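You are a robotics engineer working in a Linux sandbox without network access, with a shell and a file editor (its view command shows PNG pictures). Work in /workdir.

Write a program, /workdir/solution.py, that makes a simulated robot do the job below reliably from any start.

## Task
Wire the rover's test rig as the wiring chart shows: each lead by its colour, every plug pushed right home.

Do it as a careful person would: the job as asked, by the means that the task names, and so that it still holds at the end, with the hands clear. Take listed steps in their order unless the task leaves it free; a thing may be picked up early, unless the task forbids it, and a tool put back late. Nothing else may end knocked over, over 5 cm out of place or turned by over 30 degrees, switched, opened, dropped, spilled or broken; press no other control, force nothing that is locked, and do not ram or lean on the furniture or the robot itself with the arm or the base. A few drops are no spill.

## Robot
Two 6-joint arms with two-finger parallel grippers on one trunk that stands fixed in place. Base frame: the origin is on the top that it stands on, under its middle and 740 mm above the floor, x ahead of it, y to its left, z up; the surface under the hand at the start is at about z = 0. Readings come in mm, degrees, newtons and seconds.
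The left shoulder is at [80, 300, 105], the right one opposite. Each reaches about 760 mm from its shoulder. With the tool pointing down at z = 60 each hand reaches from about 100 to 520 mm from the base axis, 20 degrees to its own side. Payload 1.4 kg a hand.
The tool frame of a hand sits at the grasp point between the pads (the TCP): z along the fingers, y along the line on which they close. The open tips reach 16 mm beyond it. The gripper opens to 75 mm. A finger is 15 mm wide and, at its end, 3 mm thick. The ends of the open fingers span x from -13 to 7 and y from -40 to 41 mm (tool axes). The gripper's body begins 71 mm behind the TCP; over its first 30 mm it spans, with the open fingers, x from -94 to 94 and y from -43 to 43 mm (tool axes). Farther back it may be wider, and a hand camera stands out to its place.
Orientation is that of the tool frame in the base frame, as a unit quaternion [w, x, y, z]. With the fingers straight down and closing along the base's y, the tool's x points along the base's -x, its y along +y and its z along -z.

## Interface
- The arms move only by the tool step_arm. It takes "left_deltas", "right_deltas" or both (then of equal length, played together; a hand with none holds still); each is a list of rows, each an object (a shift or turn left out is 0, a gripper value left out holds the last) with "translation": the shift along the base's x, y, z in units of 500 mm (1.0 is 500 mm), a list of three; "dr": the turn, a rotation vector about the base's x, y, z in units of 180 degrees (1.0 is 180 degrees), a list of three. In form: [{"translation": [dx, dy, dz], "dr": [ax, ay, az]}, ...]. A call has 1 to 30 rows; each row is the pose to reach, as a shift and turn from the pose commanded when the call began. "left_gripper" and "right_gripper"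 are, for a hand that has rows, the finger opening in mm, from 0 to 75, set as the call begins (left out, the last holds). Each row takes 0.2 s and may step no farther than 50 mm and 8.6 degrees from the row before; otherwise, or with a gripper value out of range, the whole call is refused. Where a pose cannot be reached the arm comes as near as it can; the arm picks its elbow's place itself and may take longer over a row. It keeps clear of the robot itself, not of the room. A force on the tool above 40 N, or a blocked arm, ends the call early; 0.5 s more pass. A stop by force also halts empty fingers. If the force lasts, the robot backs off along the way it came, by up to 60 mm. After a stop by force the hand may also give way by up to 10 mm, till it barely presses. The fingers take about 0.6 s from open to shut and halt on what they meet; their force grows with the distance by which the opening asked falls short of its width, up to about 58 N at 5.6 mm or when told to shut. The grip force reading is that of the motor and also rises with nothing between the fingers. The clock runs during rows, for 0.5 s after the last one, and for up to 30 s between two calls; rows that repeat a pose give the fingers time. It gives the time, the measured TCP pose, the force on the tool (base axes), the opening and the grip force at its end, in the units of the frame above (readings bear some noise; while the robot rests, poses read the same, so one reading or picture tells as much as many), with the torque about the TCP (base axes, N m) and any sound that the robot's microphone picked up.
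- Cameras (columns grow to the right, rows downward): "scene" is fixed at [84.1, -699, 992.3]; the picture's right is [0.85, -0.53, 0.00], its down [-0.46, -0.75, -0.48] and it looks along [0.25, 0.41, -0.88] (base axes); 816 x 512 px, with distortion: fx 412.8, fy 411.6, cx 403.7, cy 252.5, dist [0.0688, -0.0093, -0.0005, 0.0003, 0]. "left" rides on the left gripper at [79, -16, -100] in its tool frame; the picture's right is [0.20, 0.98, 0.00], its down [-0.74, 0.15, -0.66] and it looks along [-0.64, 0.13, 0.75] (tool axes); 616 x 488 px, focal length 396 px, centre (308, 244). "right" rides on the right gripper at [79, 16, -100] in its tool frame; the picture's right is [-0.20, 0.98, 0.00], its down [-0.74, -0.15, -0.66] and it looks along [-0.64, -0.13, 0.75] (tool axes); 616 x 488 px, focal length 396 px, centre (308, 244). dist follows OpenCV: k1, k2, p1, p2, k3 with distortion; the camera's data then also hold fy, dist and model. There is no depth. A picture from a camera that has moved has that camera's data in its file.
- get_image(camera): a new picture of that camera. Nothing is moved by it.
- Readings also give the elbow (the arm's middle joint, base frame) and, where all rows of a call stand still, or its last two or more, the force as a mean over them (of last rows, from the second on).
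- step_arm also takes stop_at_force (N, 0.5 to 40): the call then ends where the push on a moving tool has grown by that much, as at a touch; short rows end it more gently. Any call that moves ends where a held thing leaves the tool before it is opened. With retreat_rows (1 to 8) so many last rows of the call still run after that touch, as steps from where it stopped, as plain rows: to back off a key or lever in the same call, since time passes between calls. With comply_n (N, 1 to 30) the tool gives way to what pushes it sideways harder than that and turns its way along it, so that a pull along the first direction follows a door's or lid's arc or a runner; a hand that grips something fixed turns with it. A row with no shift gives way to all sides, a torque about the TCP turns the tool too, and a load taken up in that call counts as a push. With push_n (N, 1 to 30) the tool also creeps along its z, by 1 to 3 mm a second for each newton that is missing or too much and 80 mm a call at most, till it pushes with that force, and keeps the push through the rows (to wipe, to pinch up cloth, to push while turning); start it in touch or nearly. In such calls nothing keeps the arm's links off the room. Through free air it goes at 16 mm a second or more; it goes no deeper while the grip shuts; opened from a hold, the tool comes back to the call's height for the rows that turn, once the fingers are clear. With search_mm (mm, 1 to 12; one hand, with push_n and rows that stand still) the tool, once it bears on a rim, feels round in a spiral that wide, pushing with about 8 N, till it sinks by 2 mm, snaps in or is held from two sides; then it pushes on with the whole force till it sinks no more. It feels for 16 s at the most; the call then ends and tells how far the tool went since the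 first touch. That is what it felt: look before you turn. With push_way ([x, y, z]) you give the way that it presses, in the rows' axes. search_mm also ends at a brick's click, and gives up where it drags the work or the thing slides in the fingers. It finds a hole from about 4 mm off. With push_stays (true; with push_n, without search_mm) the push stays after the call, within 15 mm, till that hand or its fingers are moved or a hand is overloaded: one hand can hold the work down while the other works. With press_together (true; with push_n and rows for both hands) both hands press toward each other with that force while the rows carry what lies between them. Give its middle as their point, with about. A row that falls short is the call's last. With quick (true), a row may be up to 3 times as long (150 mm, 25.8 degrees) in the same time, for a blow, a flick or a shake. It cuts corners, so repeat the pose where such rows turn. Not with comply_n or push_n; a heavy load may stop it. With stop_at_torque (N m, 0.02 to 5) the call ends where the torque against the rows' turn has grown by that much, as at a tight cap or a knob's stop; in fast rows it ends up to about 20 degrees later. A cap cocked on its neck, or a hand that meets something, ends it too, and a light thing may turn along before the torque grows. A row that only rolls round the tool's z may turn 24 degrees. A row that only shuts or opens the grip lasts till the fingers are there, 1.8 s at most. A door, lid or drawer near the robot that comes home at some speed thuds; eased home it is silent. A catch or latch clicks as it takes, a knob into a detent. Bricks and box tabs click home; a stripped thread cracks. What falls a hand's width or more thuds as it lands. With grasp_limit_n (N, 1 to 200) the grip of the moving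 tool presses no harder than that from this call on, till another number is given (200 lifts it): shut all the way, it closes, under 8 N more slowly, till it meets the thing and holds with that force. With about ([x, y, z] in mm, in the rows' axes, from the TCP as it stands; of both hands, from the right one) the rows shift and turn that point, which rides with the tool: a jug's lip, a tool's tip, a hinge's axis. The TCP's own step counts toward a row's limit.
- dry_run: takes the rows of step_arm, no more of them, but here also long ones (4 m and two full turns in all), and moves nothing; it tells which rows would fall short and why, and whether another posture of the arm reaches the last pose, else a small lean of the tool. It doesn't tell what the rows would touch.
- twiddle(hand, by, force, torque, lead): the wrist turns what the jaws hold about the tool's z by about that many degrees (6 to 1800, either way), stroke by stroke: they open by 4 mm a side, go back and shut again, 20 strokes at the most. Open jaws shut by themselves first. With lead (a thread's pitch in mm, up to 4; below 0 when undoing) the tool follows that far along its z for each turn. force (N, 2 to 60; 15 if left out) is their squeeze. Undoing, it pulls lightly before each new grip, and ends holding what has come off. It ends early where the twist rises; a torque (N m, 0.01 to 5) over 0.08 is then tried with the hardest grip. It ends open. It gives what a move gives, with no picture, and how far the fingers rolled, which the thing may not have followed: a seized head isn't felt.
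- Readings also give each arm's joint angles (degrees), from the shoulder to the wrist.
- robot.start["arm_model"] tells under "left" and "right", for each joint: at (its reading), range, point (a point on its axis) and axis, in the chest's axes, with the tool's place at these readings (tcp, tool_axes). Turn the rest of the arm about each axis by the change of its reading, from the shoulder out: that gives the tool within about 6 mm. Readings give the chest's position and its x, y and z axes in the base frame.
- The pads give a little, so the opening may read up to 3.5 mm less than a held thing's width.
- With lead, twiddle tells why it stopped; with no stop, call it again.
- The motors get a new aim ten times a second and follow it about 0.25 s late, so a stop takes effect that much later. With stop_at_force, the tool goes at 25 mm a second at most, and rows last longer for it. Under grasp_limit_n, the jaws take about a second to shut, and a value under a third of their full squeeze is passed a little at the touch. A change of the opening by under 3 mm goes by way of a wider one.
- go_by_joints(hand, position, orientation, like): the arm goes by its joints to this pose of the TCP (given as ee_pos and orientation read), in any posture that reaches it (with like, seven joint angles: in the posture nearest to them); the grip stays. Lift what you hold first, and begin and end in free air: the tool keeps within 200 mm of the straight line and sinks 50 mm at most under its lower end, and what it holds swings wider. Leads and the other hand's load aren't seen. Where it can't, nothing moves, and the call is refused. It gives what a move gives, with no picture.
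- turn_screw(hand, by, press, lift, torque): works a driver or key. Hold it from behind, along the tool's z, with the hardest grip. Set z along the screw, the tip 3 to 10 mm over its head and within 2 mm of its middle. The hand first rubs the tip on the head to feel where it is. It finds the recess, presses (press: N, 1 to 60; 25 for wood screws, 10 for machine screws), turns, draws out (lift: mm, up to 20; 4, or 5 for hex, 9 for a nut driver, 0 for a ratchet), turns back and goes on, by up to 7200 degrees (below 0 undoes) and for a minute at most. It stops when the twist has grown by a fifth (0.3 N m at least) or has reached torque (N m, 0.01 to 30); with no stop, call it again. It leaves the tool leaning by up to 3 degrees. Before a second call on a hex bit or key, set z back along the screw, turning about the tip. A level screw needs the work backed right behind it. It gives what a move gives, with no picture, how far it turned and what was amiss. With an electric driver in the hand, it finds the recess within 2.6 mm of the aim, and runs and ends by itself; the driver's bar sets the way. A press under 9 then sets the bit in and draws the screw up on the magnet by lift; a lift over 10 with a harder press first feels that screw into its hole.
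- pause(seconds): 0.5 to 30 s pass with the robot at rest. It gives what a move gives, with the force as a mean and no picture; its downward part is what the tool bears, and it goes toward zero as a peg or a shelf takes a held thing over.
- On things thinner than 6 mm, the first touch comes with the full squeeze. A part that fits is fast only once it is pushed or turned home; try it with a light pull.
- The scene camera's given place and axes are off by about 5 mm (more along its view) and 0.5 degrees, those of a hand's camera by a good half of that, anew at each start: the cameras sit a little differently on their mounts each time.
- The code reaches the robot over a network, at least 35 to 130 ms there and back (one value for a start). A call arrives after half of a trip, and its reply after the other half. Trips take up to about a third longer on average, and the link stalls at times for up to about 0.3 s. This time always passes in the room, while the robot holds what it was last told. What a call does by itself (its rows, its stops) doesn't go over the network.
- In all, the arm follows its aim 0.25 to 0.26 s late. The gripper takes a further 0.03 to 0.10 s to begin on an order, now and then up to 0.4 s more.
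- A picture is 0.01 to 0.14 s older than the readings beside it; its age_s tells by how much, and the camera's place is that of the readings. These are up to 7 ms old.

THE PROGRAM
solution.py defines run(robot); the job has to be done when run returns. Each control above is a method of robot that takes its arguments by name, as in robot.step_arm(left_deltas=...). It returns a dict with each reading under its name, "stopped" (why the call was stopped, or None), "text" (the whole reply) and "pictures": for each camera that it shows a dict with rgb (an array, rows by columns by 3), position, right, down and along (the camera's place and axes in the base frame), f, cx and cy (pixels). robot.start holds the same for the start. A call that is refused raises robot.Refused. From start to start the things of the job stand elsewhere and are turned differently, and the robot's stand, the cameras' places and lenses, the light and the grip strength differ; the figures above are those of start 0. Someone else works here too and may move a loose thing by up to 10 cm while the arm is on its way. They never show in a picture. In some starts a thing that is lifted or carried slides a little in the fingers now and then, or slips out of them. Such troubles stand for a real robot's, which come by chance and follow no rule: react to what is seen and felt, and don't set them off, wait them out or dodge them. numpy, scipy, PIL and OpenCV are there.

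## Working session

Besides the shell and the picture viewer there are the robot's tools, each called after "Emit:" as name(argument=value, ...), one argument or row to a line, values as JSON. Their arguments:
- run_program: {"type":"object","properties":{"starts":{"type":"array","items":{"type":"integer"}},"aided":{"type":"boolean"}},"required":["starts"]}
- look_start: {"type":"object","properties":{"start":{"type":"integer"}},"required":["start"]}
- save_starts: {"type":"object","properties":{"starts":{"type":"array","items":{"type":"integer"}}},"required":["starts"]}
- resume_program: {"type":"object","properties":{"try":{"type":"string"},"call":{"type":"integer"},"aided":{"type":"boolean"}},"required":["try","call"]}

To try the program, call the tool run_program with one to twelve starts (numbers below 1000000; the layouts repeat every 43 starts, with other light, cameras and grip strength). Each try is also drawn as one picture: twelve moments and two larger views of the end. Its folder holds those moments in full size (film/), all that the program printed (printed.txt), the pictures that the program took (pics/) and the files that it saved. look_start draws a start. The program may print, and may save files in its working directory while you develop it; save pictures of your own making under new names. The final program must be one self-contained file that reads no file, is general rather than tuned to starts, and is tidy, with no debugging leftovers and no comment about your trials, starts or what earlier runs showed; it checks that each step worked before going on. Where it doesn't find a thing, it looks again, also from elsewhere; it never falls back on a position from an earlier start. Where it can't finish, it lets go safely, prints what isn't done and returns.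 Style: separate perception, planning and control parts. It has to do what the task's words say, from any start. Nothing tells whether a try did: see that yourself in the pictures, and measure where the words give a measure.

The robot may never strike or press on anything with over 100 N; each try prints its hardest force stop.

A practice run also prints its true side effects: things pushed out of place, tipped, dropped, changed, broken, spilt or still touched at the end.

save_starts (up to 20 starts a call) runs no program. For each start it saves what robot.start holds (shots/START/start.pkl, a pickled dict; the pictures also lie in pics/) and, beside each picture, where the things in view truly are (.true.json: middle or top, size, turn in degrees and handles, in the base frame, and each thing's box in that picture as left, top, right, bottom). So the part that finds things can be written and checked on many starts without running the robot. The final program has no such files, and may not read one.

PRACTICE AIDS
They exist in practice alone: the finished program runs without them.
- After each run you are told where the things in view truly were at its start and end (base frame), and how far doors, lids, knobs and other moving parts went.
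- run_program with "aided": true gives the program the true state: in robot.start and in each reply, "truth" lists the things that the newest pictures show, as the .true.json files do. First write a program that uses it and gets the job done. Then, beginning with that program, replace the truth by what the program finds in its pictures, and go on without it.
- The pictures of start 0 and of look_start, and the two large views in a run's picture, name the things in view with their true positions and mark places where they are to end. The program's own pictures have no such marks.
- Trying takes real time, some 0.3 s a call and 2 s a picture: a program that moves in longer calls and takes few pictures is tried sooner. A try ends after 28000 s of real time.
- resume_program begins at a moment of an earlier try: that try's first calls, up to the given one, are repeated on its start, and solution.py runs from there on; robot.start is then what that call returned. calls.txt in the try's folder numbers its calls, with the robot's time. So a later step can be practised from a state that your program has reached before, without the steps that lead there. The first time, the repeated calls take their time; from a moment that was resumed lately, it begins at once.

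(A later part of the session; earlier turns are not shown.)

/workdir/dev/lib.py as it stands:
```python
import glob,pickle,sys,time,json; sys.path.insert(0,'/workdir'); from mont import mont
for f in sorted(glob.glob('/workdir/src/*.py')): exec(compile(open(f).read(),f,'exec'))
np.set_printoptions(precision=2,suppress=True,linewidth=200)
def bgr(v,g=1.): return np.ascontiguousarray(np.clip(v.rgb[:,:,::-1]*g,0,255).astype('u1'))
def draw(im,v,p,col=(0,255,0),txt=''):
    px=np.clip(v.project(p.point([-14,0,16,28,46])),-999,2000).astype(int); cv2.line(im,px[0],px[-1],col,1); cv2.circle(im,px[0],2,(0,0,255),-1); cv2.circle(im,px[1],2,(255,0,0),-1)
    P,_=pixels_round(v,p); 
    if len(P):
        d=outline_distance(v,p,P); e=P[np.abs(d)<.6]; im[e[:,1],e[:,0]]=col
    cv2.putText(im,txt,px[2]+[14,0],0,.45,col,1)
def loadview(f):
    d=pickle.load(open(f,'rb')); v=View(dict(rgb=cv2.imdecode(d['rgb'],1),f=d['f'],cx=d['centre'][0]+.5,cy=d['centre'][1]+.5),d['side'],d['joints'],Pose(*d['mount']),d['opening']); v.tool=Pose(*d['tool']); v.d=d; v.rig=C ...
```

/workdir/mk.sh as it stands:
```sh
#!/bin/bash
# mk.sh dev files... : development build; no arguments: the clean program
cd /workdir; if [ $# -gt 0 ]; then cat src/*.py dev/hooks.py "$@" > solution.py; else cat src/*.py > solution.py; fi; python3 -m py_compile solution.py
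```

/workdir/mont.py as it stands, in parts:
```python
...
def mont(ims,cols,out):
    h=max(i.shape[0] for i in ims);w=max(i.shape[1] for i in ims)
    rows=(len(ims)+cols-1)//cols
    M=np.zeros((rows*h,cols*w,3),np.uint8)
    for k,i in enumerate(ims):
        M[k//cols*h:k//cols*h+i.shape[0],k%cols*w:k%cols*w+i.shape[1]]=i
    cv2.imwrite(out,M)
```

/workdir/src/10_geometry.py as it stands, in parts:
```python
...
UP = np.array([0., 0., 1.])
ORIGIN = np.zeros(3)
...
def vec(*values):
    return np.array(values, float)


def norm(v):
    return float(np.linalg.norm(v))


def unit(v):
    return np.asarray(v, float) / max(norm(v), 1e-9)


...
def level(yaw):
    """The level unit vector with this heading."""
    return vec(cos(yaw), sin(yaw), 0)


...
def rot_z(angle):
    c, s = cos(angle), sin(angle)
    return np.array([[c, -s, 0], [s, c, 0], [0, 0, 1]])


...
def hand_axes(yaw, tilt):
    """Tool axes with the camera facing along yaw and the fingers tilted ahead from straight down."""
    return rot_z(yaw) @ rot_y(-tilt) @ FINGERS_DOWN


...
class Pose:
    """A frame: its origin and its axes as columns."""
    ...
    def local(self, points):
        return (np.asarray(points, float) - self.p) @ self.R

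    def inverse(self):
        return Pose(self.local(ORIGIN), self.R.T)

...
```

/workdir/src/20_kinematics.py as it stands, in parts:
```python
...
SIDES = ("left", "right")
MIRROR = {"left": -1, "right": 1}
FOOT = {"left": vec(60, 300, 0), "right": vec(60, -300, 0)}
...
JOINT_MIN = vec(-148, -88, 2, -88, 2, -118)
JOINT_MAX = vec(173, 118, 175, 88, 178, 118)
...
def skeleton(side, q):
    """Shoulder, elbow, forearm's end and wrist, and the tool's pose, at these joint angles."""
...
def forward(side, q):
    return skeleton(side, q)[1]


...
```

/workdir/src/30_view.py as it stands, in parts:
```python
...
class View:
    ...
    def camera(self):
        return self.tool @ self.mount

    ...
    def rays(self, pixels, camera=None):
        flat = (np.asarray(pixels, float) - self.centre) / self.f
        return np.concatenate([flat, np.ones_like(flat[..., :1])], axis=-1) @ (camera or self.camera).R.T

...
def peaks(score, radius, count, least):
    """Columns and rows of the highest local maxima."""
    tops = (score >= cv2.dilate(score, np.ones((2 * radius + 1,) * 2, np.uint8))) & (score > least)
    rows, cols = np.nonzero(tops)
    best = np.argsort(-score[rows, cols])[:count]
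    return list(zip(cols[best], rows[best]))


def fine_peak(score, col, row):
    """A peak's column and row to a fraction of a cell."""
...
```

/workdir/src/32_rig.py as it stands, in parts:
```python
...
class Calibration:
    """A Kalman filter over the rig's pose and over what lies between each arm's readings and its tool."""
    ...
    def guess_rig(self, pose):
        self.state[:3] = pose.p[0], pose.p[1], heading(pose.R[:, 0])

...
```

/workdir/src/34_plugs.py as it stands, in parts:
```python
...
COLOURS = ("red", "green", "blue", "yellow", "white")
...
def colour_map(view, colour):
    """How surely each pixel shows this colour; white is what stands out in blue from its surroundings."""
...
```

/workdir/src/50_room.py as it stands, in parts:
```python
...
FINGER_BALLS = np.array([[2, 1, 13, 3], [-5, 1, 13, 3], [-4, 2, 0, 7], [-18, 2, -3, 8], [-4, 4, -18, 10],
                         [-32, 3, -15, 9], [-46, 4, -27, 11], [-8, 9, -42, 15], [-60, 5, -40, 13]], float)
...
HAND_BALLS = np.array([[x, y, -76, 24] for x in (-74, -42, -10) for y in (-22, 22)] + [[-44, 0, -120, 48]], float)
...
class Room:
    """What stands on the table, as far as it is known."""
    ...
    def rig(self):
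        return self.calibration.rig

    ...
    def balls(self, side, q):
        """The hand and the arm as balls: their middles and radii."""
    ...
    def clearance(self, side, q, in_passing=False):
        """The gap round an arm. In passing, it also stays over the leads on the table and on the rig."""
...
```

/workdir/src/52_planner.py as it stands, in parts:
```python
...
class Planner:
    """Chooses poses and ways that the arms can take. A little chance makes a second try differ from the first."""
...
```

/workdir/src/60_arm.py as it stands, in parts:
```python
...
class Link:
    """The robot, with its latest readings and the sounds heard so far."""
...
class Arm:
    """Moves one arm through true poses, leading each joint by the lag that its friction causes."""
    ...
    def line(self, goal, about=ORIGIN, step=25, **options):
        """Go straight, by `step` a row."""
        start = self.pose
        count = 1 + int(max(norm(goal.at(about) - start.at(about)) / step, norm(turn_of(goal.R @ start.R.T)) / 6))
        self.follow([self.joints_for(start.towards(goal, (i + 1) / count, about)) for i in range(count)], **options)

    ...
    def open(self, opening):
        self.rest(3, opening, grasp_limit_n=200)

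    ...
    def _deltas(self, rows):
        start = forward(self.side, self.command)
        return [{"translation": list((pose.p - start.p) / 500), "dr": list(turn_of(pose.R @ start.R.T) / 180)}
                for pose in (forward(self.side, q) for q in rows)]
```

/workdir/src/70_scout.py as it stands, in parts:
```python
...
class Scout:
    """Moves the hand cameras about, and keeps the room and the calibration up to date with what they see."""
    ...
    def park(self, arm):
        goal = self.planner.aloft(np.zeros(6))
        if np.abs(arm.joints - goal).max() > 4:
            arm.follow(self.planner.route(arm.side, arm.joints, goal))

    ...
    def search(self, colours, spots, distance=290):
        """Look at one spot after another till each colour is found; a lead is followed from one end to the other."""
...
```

```bash
cd /workdir; cat > dev/f5.py <<'E'
def run(robot):
    link=Link(robot); cal=Calibration(); arms={s:Arm(link,s,cal) for s in SIDES}; room=Room(cal); cal.guess_rig(Pose(vec(290,0,0),rot_z(-90))); P=Planner(room); S=Scout(arms,room,P)
    for a in arms.values(): S.park(a)
    rng=np.random.default_rng(0); log=[]
    for side,N in (('right',900),('left',300)):
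      A=arms[side]; n=0
      while n<N:
        m=MIRROR[side]; kind=rng.random()
        if kind<.6: az=rng.uniform(-70,110); r=rng.uniform(60,260)
        else: az=rng.uniform(40,115); r=rng.uniform(180,560)
        p=FOOT[side]+level(m*az)*r+UP*rng.uniform(10,220); pose=Pose(p,hand_axes(m*az+rng.uniform(-110,110)*(rng.random()<.7),rng.uniform(-25,55))); q=inverse(side,pose)
        if q is None or min((q-JOINT_MIN).min(),(JOINT_MAX-q).min())<3: continue
        mid=A.command.copy(); mid[0]=np.clip(q[0],-60,60); mid[5]=q[5]
        r=robot.dry_run(**{side+'_deltas':A._deltas([mid,(mid+q)/2,q])}); n+=1
        log.append((side,q,r['text']))
    pickle.dump(log,open('log.pkl','wb')); print(set(l[2][:330] for l in log[:8]))
E
./mk.sh dev/f5.py && python3 -c "import solution" && echo ok
```

```text
ok
```

Emit:
run_program(
  starts=[12],
  aided=true,
)

```text
start 12: the program ran to its end; ended at 181 s after 1204 calls; force stops 0; side effects: none; picture: runs/039_start12/film.png
truly, at the start (base frame, mm): yellow patch lead middle [338.0, 108.0, 3.0]; yellow jack plug middle [184.0, 108.0, 6.0], turned -90.0 degrees; yellow jack plug middle [490.0, 112.0, 6.0], turned -88.0 degrees; red patch lead middle [331.0, -541.0, 3.0]; red jack plug middle [186.0, -589.0, 6.0], turned -72.0 degrees; red jack plug middle [477.0, -494.0, 6.0], turned -72.0 degrees; white patch lead middle [457.0, 88.0, 3.0]; white jack plug middle [314.0, 36.0, 6.0], turned -70.0 degrees; white jack plug middle [601.0, 142.0, 6.0], turned -70.0 degrees; green patch lead middle [478.0, -595.0, 3.0]; green jack plug middle [328.0, -564.0, 6.0], turned -96.0 degrees; green jack plug middle [625.0, -636.0, 6.0], turned -106.0 degrees; blue patch lead middle [301.0, 290.0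, 3.0]; blue jack plug middle [151.0, 260.0, 6.0], turned -78.0 degrees; blue jack plug middle [451.0, 322.0, 6.0], turned -78.0 degrees; test rig middle [339.0, -196.0, 22.0], turned -96.0 degrees
truly, at the end (base frame, mm): yellow patch lead middle [338.0, 108.0, 3.0]; yellow jack plug middle [184.0, 108.0, 6.0], turned -90.0 degrees; yellow jack plug middle [490.0, 112.0, 6.0], turned -88.0 degrees; red patch lead middle [331.0, -541.0, 3.0]; red jack plug middle [186.0, -589.0, 6.0], turned -72.0 degrees; red jack plug middle [477.0, -494.0, 6.0], turned -72.0 degrees; white patch lead middle [457.0, 88.0, 3.0]; white jack plug middle [314.0, 36.0, 6.0], turned -70.0 degrees; white jack plug middle [601.0, 142.0, 6.0], turned -70.0 degrees; green patch lead middle [478.0, -595.0, 3.0]; green jack plug middle [328.0, -564.0, 6.0], turned -96.0 degrees; green jack plug middle [625.0, -636.0, 6.0], turned -106.0 degrees; blue patch lead middle [301.0, 290.0, 3.0]; blue jack plug middle [151.0, 260.0, 6.0], turned -78.0 degrees; blue jack plug middle [451.0, 322.0, 6.0], turned -78.0 degrees; test rig middle [339.0, -196.0, 22.0], turned -96.0 degrees
{"right hand would fall short: row 3 (row 3: the arm would meet the robot's body; short by 75.0 mm and 12.0 degrees; no clear posture reaches the last pose from here)", "right hand would fall short: row 3 (row 3: the arm would meet the robot's body; short by 14.0 mm and 0.0 degrees; no clear posture reaches the last pose from here; it does with the tool turned by [-14.0, -3.0, -4.0] degrees about the base axes)", "right hand would fall short: row 3 (row 3: the arm would meet the robot's body; short by 18.0 mm and 2.0 degrees; no clear posture reaches the last pose from here; it does with the tool turned by [-12.0, 2.0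, -9.0] degrees about the base axes)", 'every row is in reach', "right hand would fall short: row 3 (row 3: the arm would meet the robot's body; short by 101.0 mm and 16.0 degrees; no clear posture reaches the last pose from here)"}
```

```bash
cd /workdir; cat > dev/b1.py <<'E'
exec(open('/workdir/dev/lib.py').read())
import re,collections
L=pickle.load(open('runs/039_start12/log.pkl','rb')); cal=Calibration(); cal.guess_rig(Pose(vec(2000,0,0),rot_z(-90))); room=Room(cal)
D=[]
for side,q,t in L:
    m=re.search(r'row 3: ([^;]*); short by ([\d.]+) mm',t)
    D.append((side,q,'ok' if 'every row' in t else m.group(1) if m else 'early',float(m.group(2)) if m else 0))
print(collections.Counter((d[0],d[2]) for d in D))
pickle.dump(D,open('dev/body.pkl','wb'))
im=np.full((700,1400,3),255,'u1')
for side,q,k,s in D:
    if k=='early': continue
    mid,rad=room.balls(side,q); T=forward(side,q); cam=mid[-4]; m=MIRROR[side]; c=room.clearance(side,q)
    col=(0,160,0) if k=='ok' else (0,0,255) if 'body' in k else (255,0,0)
    f=FOOT[side]
    if q[0]<45: cv2.circle(im,(int(norm((cam-f)[:2])*2),int(650-cam[2]*1.6)),3,col,-1 if c>2 else 1)
    else: cv2.circle(im,(int(1000+T.p[1]*m),int(560-T.p[0])),3,col,-1 if c>2 else 1)
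for x in range(0,300,50): cv2.line(im,(x*2,0),(x*2,700),(200,200,200)); cv2.line(im,(0,int(650-x*1.6)),(600,int(650-x*1.6)),(200,200,200))
cv2.circle(im,(1000,560),30,(0,0,0)); cv2.circle(im,(700,500),30,(0,0,0)); cv2.circle(im,(1300,500),30,(0,0,0))
cv2.imwrite('v/m.png',im)
E
python3 dev/b1.py
```

```text
Counter({('right', 'ok'): 578, ('right', "the arm would meet the robot's body"): 264, ('left', 'ok'): 199, ('left', "the arm would meet the robot's body"): 82, ('right', 'early'): 52, ('left', 'early'): 16, ('right', 'the arm would meet the other arm'): 3, ('right', 'joint 4 at its end (1 is at the shoulder)'): 2, ('left', 'the arm would meet the other arm'): 2, ('right', 'joint 4, 6 at its end (1 is at the shoulder)'): 1, ('left', 'joint 4 at its end (1 is at the shoulder)'): 1})
```

View /workdir/v/m.png

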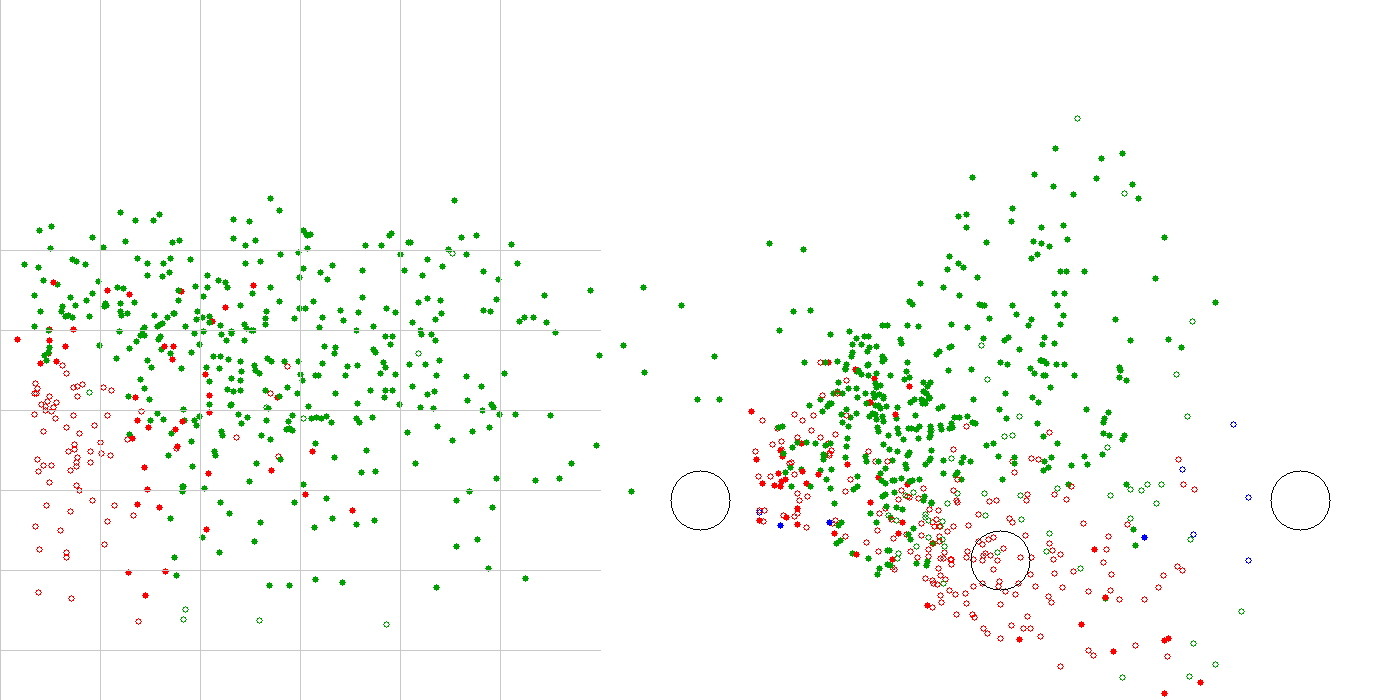

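```bash
cd /workdir; cat > dev/b2.py <<'E'
exec(open('/workdir/dev/lib.py').read())
D=[d for d in pickle.load(open('dev/body.pkl','rb')) if d[2]=='ok' or 'body' in d[2]]; bad=np.array([d[2]!='ok' for d in D]); sh=np.array([d[3] for d in D])
SK=[skeleton(d[0],d[1]) for d in D]; F=np.array([FOOT[d[0]] for d in D]); M=np.array([MIRROR[d[0]] for d in D])
P=np.array([s[1].p for s in SK]); R=np.array([s[1].R for s in SK]); J=np.array([s[0] for s in SK])
def post(p,f,r,h):
    out=np.linalg.norm(p[...,:2]-f[...,:2],axis=-1)-r; ov=p[...,2]-h; return np.hypot(np.maximum(out,0),np.maximum(ov,0))+np.minimum(np.maximum(out,ov),0)
names='footr footh trunkr trunkh postr camx camy camz camr bx bz br wr kr fr ur'.split()
x0=vec(36,150,55,80,30,86,17,-108,26,30,-76,24,45,50,35,25)
def clear(x,parts=False):
    d=dict(zip(names,x)); fb=FINGER_BALLS+vec(0,37,0,0)
    hb=np.vstack([fb,fb*vec(1,-1,1,1),HAND_BALLS,[d['bx'],0,d['bz'],d['br']]]); mid=np.einsum('nij,bj->nbi',R,hb[:,:3])+P[:,None]
    cam=np.einsum('nij,nj->ni',R,np.c_[np.full(len(M),d['camx']),d['camy']*M,np.full(len(M),d['camz'])])+P
    fore=[J[:,1]+(J[:,2]-J[:,1])*t for t in (.2,.4,.6,.8)]
    pts=np.concatenate([mid,np.stack([cam,J[:,3],J[:,2],*fore],1)],1); rad=np.r_[hb[:,3],d['camr'],d['wr'],d['kr'],[d['fr']]*4]
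    a=post(pts,F[:,None],d['footr'],d['footh'])-rad; b=post(pts,ORIGIN,d['trunkr'],d['trunkh'])-rad; c=post(pts,ORIGIN,d['postr'],900)-rad
    u=J[:,1]-J[:,0]; t=np.clip(np.einsum('nbi,ni->nb',pts-J[:,:1],u)/264**2,0,1); e=(np.linalg.norm(pts-J[:,:1]-t[...,None]*u[:,None],axis=2)-d['ur']-rad)[:,:-5]
    A=np.stack([a.min(1),b.min(1),c.min(1),e.min(1)]); return A if parts else A.min(0)
def loss(x):
    c=clear(x); return (np.where(bad,3*np.logaddexp(0,c/3),np.logaddexp(0,-c/3))).sum()+((x-x0)**2).sum()/300
from scipy.optimize import minimize
for x in (x0,minimize(loss,x0,method='Powell',options=dict(maxfev=4000)).x):
    c=clear(x); print(dict(zip(names,x.round().astype(int).tolist())),'missed',(bad&(c>2)).sum(),'false',(~bad&(c<2)).sum(),np.bincount(clear(x,1).argmin(0)[bad]))
for i in np.nonzero(bad&(c>2))[0]: print(D[i][0],D[i][1].round(),P[i].round(),sh[i],clear(x,1)[:,i].round())
E
python3 dev/b2.py
```

```text
{'footr': 36, 'footh': 150, 'trunkr': 55, 'trunkh': 80, 'postr': 30, 'camx': 86, 'camy': 17, 'camz': -108, 'camr': 26, 'bx': 30, 'bz': -76, 'br': 24, 'wr': 45, 'kr': 50, 'fr': 35, 'ur': 25} missed 50 false 67 [101  40 117  88]
{'footr': 70, 'footh': 124, 'trunkr': 64, 'trunkh': 77, 'postr': 9, 'camx': 80, 'camy': 23, 'camz': -112, 'camr': 24, 'bx': 17, 'bz': -76, 'br': 19, 'wr': 69, 'kr': 43, 'fr': 53, 'ur': 41} missed 13 false 75 [ 98  49 106  93]
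right [85. 47. 54. 67. 99. 39.] [101. 178.  49.] 31.0 [199.  59.  25. 164.]
right [113. -10. 139.  57. 100. -59.] [  58. -130.   29.] 70.0 [43.  3. 44. 59.]
right [110. -17. 116.  67.  90.   0.] [  -9. -105.  133.] 66.0 [82. 47. 13. 52.]
right [106.  -8. 119.  75.  99. -61.] [ 70. -99. 108.] 15.0 [79. 28.  4. 90.]
right [ 86.  24.  99.  19.  81. -10.] [ 75. 183.  54.] 12.0 [177.   4.  20. 207.]
right [ 64. -40. 159.  33. 124.  46.] [ 197. -171.   25.] 4.0 [  9.  93. 139.  20.]
right [ 99. -24. 132.  43.  90.  -0.] [ 23. -61.  98.] 34.0 [35.  6.  4. 48.]
right [ -32.  -27.  149.   62.   71. -104.] [ 178. -358.   13.] 4.0 [  3. 262. 211.  25.]
right [114. -28. 138.  27.  90.   0.] [-54. -43. 108.] 118.0 [55. 18.  3. 67.]
right [ 61. -36. 162.   8.  90.  -0.] [174. -91.  23.] 29.0 [ 11.  72. 127.  36.]
right [114.  20.  69.  82.  90.   0.] [-79.  19. 172.] 109.0 [204.  79.   3.  97.]
left [114.  32.  87.  34. 124.  47.] [ -79. -169.   46.] 93.0 [183.  56.   7. 197.]
left [118.  37.  76.  49. 137.  67.] [ -80. -165.   58.] 101.0 [188.  55.  26. 183.]
```

```bash
cd /workdir; sed -i '/^from scipy.optimize import minimize/,$d' dev/b2.py; cat >> dev/b2.py <<'E'
near=np.array([d[1][0]<62 for d in D])
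for fr_,fh,ur in ((36,150,25),(55,140,25),(62,130,30),(66,125,35),(70,125,35),(70,125,0),(62,150,0),(75,130,0)):
    x=x0.copy(); x[[0,1,15]]=fr_,fh,ur; x[9]=0; x[2]=62; x[4]=25; c=clear(x); print(fr_,fh,ur,'near: missed',(near&bad&(c>2)).sum(),'false',(near&~bad&(c<2)).sum(),'of',(near&bad).sum(),' far: missed',(~near&bad&(c>2)).sum(),'false',(~near&~bad&(c<2)).sum())
E
python3 dev/b2.py
```

```text
36 150 25 near: missed 33 false 4 of 138  far: missed 18 false 48
55 140 25 near: missed 11 false 14 of 138  far: missed 11 false 54
62 130 30 near: missed 8 false 23 of 138  far: missed 10 false 56
66 125 35 near: missed 5 false 30 of 138  far: missed 9 false 58
70 125 35 near: missed 3 false 35 of 138  far: missed 9 false 59
70 125 0 near: missed 25 false 26 of 138  far: missed 17 false 55
62 150 0 near: missed 13 false 23 of 138  far: missed 12 false 57
75 130 0 near: missed 17 false 34 of 138  far: missed 16 false 64
```

```bash
cd /workdir; cat > dev/c1.py <<'E'
exec(open('/workdir/dev/lib.py').read())
V=[loadview(f'/workdir/runs/{r}_start12/views/{n:04d}.pkl') for r,n in (('033',21),('033',23),('035',21),('035',23),('035',26),('035',28),('033',49))]
print([t for v in V for t in v.d['truth'] if 'chart' in t['name']][:1])
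ims=[]; rays={}
for v in V:
    im=bgr(v)
    for c in COLOURS[:4]:
        blob=(colour_map(v,c)>.5).astype('u1'); th=cv2.GaussianBlur(cv2.distanceTransform(blob,cv2.DIST_L2,5),(0,0),1)
        for col,row in peaks(th,8,6,3):
            px=fine_peak(th,col,row); r=unit(v.rays(px)); e=v.rig.local(v.camera.p); d=v.rig.R.T@r; t=(290-e[1])/d[1]; P=e+d*t
            if t>0 and 10<P[2]<300:
                cv2.circle(im,(int(col),int(row)),int(th[row,col])+3,(255,0,255),1); cv2.putText(im,'%.1f'%(th[row,col]*t*(r@v.camera.R[:,2])/v.f),(col+12,row),0,.4,(0,0,0),1)
                if th[row,col]*t*(r@v.camera.R[:,2])/v.f>5.5: rays.setdefault((c,P[2]>130),[]).append((e,d))
    ims.append(im)
for k,R in sorted(rays.items(),key=lambda x:x[0][1]):
    A=sum(np.eye(3)-np.outer(d,d) for e,d in R); b=sum((np.eye(3)-np.outer(d,d))@e for e,d in R)
    if len(R)>2: X=np.linalg.solve(A,b); print(k,len(R),X,[round(norm(np.cross(X-e,d)),1) for e,d in R])
mont([ims[i] for i in (0,2,3,5)],2,'v/m.png')
E
python3 dev/c1.py
```

```text
[{'name': 'wiring chart', 'centre': [598.0, -229.0, 133.0], 'size': [420.0, 193.0, 265.0], 'yaw': -88.0, 'tilt': 0, 'foot_top_z': [0.0, 265.0]}]
('red', np.False_) 6 [-49.16 258.33  68.45] [1.4, 1.4, 0.4, 0.6, 2.6, 0.7]
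('green', np.False_) 7 [ 69.34 248.05  82.19] [0.8, 4.9, 2.6, 7.4, 19.3, 9.7, 3.3]
('blue', np.False_) 9 [ 10.17  42.48 155.88] [51.8, 41.5, 58.1, 45.9, 50.0, 64.9, 50.3, 54.1, 41.2]
('yellow', np.False_) 6 [-105.84  229.61   79.38] [1.1, 2.5, 2.1, 5.0, 13.1, 7.7]
('red', np.True_) 4 [-155.77  298.3   174.75] [1.4, 0.8, 0.8, 1.3]
('green', np.True_) 4 [-75.63 311.15 174.68] [0.9, 0.7, 0.7, 0.8]
```

View /workdir/v/m.png

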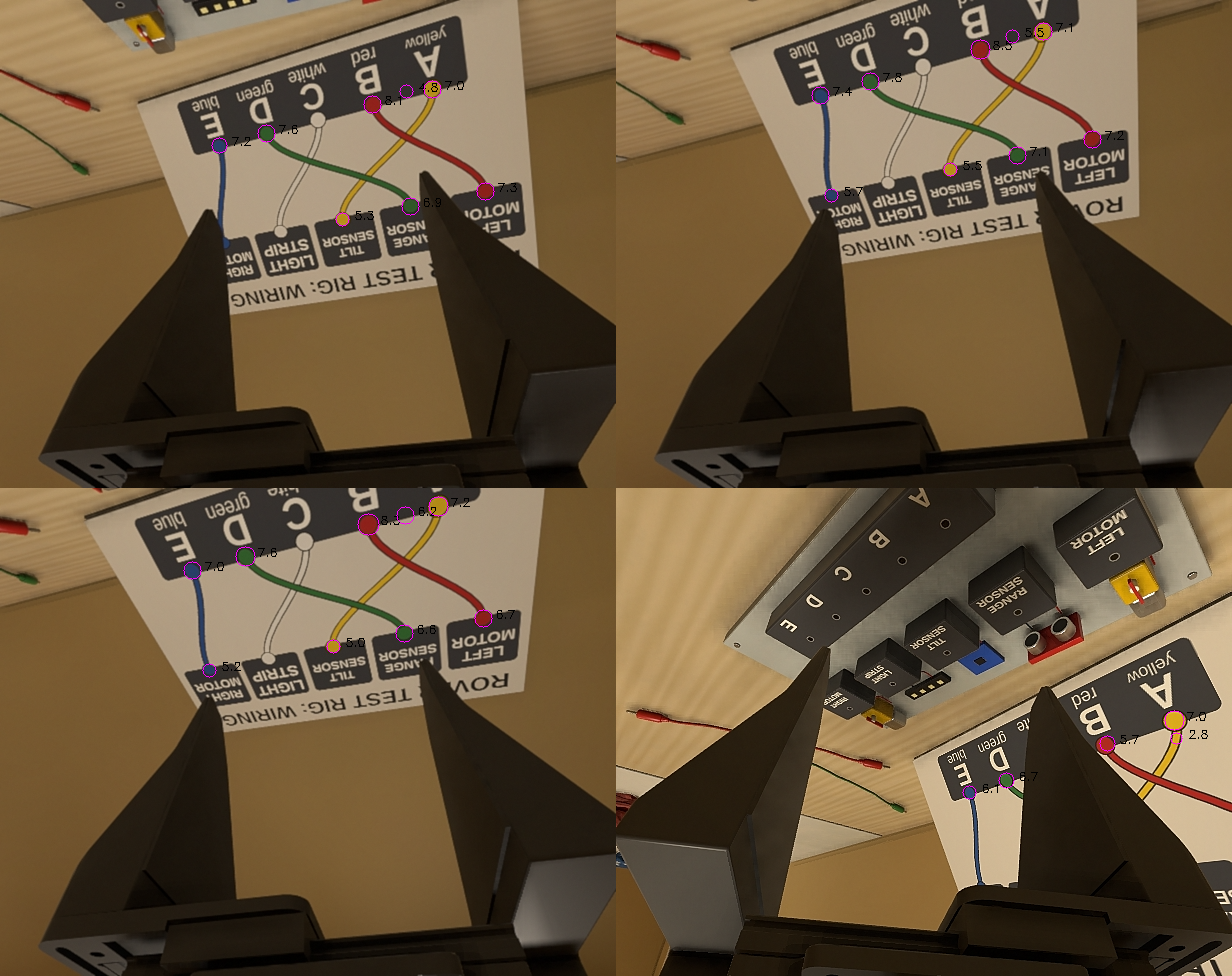

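```bash
cd /workdir && ls && wc -l src/*.py && cat mk.sh && cat src/10_geometry.py src/20_kinematics.py
```

```text
__pycache__
dev
lay.py
m.py
mk.sh
mont.py
pics
runs
shots
solution.py
src
start0
v
z.py
  125 src/10_geometry.py
   74 src/20_kinematics.py
   97 src/30_view.py
  182 src/32_rig.py
  189 src/34_plugs.py
   83 src/35_held.py
    3 src/36_chart.py
  105 src/50_room.py
  208 src/52_planner.py
  172 src/60_arm.py
  152 src/70_scout.py
  111 src/72_hands.py
  143 src/74_insert.py
 1644 total
#!/bin/bash
# mk.sh dev files... : development build; no arguments: the clean program
cd /workdir; if [ $# -gt 0 ]; then cat src/*.py dev/hooks.py "$@" > solution.py; else cat src/*.py > solution.py; fi; python3 -m py_compile solution.py
"""Wire the rover's test rig as its chart shows.

The arm nearest the rig picks a plug up where it lies, swivels it in a light grip against
the rig's edge until it points along the fingers, aims it with the hand camera and pushes it
home. The other arm only brings leads within reach. The soft arms are calibrated on the
rig's sockets and labels as the work goes on.

Lengths are in mm, angles in degrees, forces in N.
"""
from dataclasses import dataclass
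from itertools import product

import cv2
import numpy as np
from scipy.optimize import least_squares
from scipy.spatial.transform import Rotation

# ======================================================================================
# Geometry
# ======================================================================================

UP = np.array([0., 0., 1.])
ORIGIN = np.zeros(3)
FINGERS_DOWN = np.diag([-1., 1., -1.])


def vec(*values):
    return np.array(values, float)


def norm(v):
    return float(np.linalg.norm(v))


def unit(v):
    return np.asarray(v, float) / max(norm(v), 1e-9)


def sin(angle):
    return np.sin(np.radians(angle))


def cos(angle):
    return np.cos(np.radians(angle))


def angle_of(y, x):
    return np.degrees(np.arctan2(y, x))


def wrap(angle):
    return (angle + 180) % 360 - 180


def heading(v):
    return float(angle_of(v[1], v[0]))


def level(yaw):
    """The level unit vector with this heading."""
    return vec(cos(yaw), sin(yaw), 0)


def rot_x(angle):
    c, s = cos(angle), sin(angle)
    return np.array([[1, 0, 0], [0, c, -s], [0, s, c]])


def rot_y(angle):
    c, s = cos(angle), sin(angle)
    return np.array([[c, 0, s], [0, 1, 0], [-s, 0, c]])


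def rot_z(angle):
    c, s = cos(angle), sin(angle)
    return np.array([[c, -s, 0], [s, c, 0], [0, 0, 1]])


def rot(turn):
    """The matrix of a rotation vector."""
    return cv2.Rodrigues(np.radians(np.asarray(turn, float)))[0]


def turn_of(matrix):
    """The rotation vector of a matrix."""
    return Rotation.from_matrix(matrix).as_rotvec(degrees=True)


def hand_axes(yaw, tilt):
    """Tool axes with the camera facing along yaw and the fingers tilted ahead from straight down."""
    return rot_z(yaw) @ rot_y(-tilt) @ FINGERS_DOWN


@dataclass
class Pose:
    """A frame: its origin and its axes as columns."""
    p: np.ndarray
    R: np.ndarray

    @classmethod
    def placing(cls, point, place, axes):
        """The pose with these axes that has its own `point` at `place`."""
        return cls(np.asarray(place, float) - axes @ point, axes)

    def __matmul__(self, other):
        return Pose(self.at(other.p), self.R @ other.R)

    def at(self, points):
        return np.asarray(points, float) @ self.R.T + self.p

    def local(self, points):
        return (np.asarray(points, float) - self.p) @ self.R

    def inverse(self):
        return Pose(self.local(ORIGIN), self.R.T)

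    def shifted(self, shift):
        return Pose(self.p + shift, self.R)

    def towards(self, other, share, about=ORIGIN):
        """A pose on the way to another, on which the point `about` goes straight."""
        axes = rot(turn_of(other.R @ self.R.T) * share) @ self.R
        return Pose.placing(about, self.at(about) * (1 - share) + other.at(about) * share, axes)


# ======================================================================================
# The robot's build
# ======================================================================================

SIDES = ("left", "right")
MIRROR = {"left": -1, "right": 1}
FOOT = {"left": vec(60, 300, 0), "right": vec(60, -300, 0)}
SHOULDER = vec(20, 0, 105)
UPPER_ARM = vec(0, 0, 264)
FOREARM = vec(245, 0, 60)
WRIST_DROP = 74
WRIST_TO_TCP = vec(44, 0, 166.3)
JOINT_MIN = vec(-148, -88, 2, -88, 2, -118)
JOINT_MAX = vec(173, 118, 175, 88, 178, 118)
STIFFNESS = vec(80, 80, 80, 10, 10, 10)          # N m per radian
FINGER_APEX = vec(5, 1.2, 15.3)                  # as the camera sees it; y from the pad's face
FINGER_HULL = np.array([[6, 0, 16], [6, 3, 16], [-8, 0, 16], [-8, 3, 16], [6, 8, -16], [6, 23, -50],
                        [6, 0, -72], [6, 24, -72], [-60, 0, -40], [-60, 18, -40]], float)


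def skeleton(side, q):
    """Shoulder, elbow, forearm's end and wrist, and the tool's pose, at these joint angles."""
    m = MIRROR[side]
    turret = rot_z(m * q[0])
    shoulder = FOOT[side] + turret @ SHOULDER
    elbow = shoulder + turret @ rot_y(q[1]) @ UPPER_ARM
    knuckle = elbow + turret @ rot_y(q[1] + q[2] - 90) @ FOREARM
    hang = turret @ rot_y(q[1] + q[2] + q[3] - 180)
    wrist = knuckle - WRIST_DROP * hang[:, 2]
    axes = hang @ rot_x(m * (90 - q[4])) @ rot_z(-m * q[5]) @ FINGERS_DOWN
    return np.array([shoulder, elbow, knuckle, wrist]), Pose(wrist + axes @ WRIST_TO_TCP, axes)


def forward(side, q):
    return skeleton(side, q)[1]


def inverse(side, pose):
    """The elbow-up joint angles for a tool pose, whatever their limits; None if it is too far."""
    m = MIRROR[side]
    wrist = pose.at(-WRIST_TO_TCP) - FOOT[side]
    azimuth = heading(wrist)
    axes = rot_z(-azimuth) @ pose.R
    lean = np.degrees(np.arcsin(np.clip(axes[1, 2], -1, 1)))
    pitch = angle_of(-axes[0, 2], -axes[2, 2])
    roll = heading((rot_x(-lean) @ rot_y(-pitch) @ axes @ FINGERS_DOWN)[:, 0])
    out = norm(wrist[:2]) + WRIST_DROP * sin(pitch) - SHOULDER[0]
    up = wrist[2] + WRIST_DROP * cos(pitch) - SHOULDER[2]
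    span, upper, fore = np.hypot(out, up), norm(UPPER_ARM), norm(FOREARM)
    if not 20 < span < upper + fore:
        return None
    line = angle_of(out, up)
    shoulder = line - np.degrees(np.arccos((upper ** 2 + span ** 2 - fore ** 2) / (2 * upper * span)))
    slope = line + np.degrees(np.arccos((fore ** 2 + span ** 2 - upper ** 2) / (2 * fore * span)))
    elbow = slope - angle_of(FOREARM[0], FOREARM[2]) + 90 - shoulder
    return vec(m * azimuth, shoulder, elbow, pitch - shoulder - elbow + 180, 90 - m * lean, -m * roll)


def jacobian(side, q, point):
    """How a point of the tool moves with each joint, in mm per degree."""
    here = forward(side, q).at(point)
    return np.array([(forward(side, q + step).at(point) - here) / 0.01 for step in np.eye(6) * 0.01]).T


def tool_reading(reply, side):
    w, x, y, z = reply[side + "_orientation"]
    return Pose(vec(*reply[side + "_ee_pos"]), Rotation.from_quat([x, y, z, w]).as_matrix())


def camera_reading(picture):
    axes = np.array([picture["right"], picture["down"], picture["along"]], float).T
    return Pose(vec(*picture["position"]), Rotation.from_matrix(axes).as_matrix())
```

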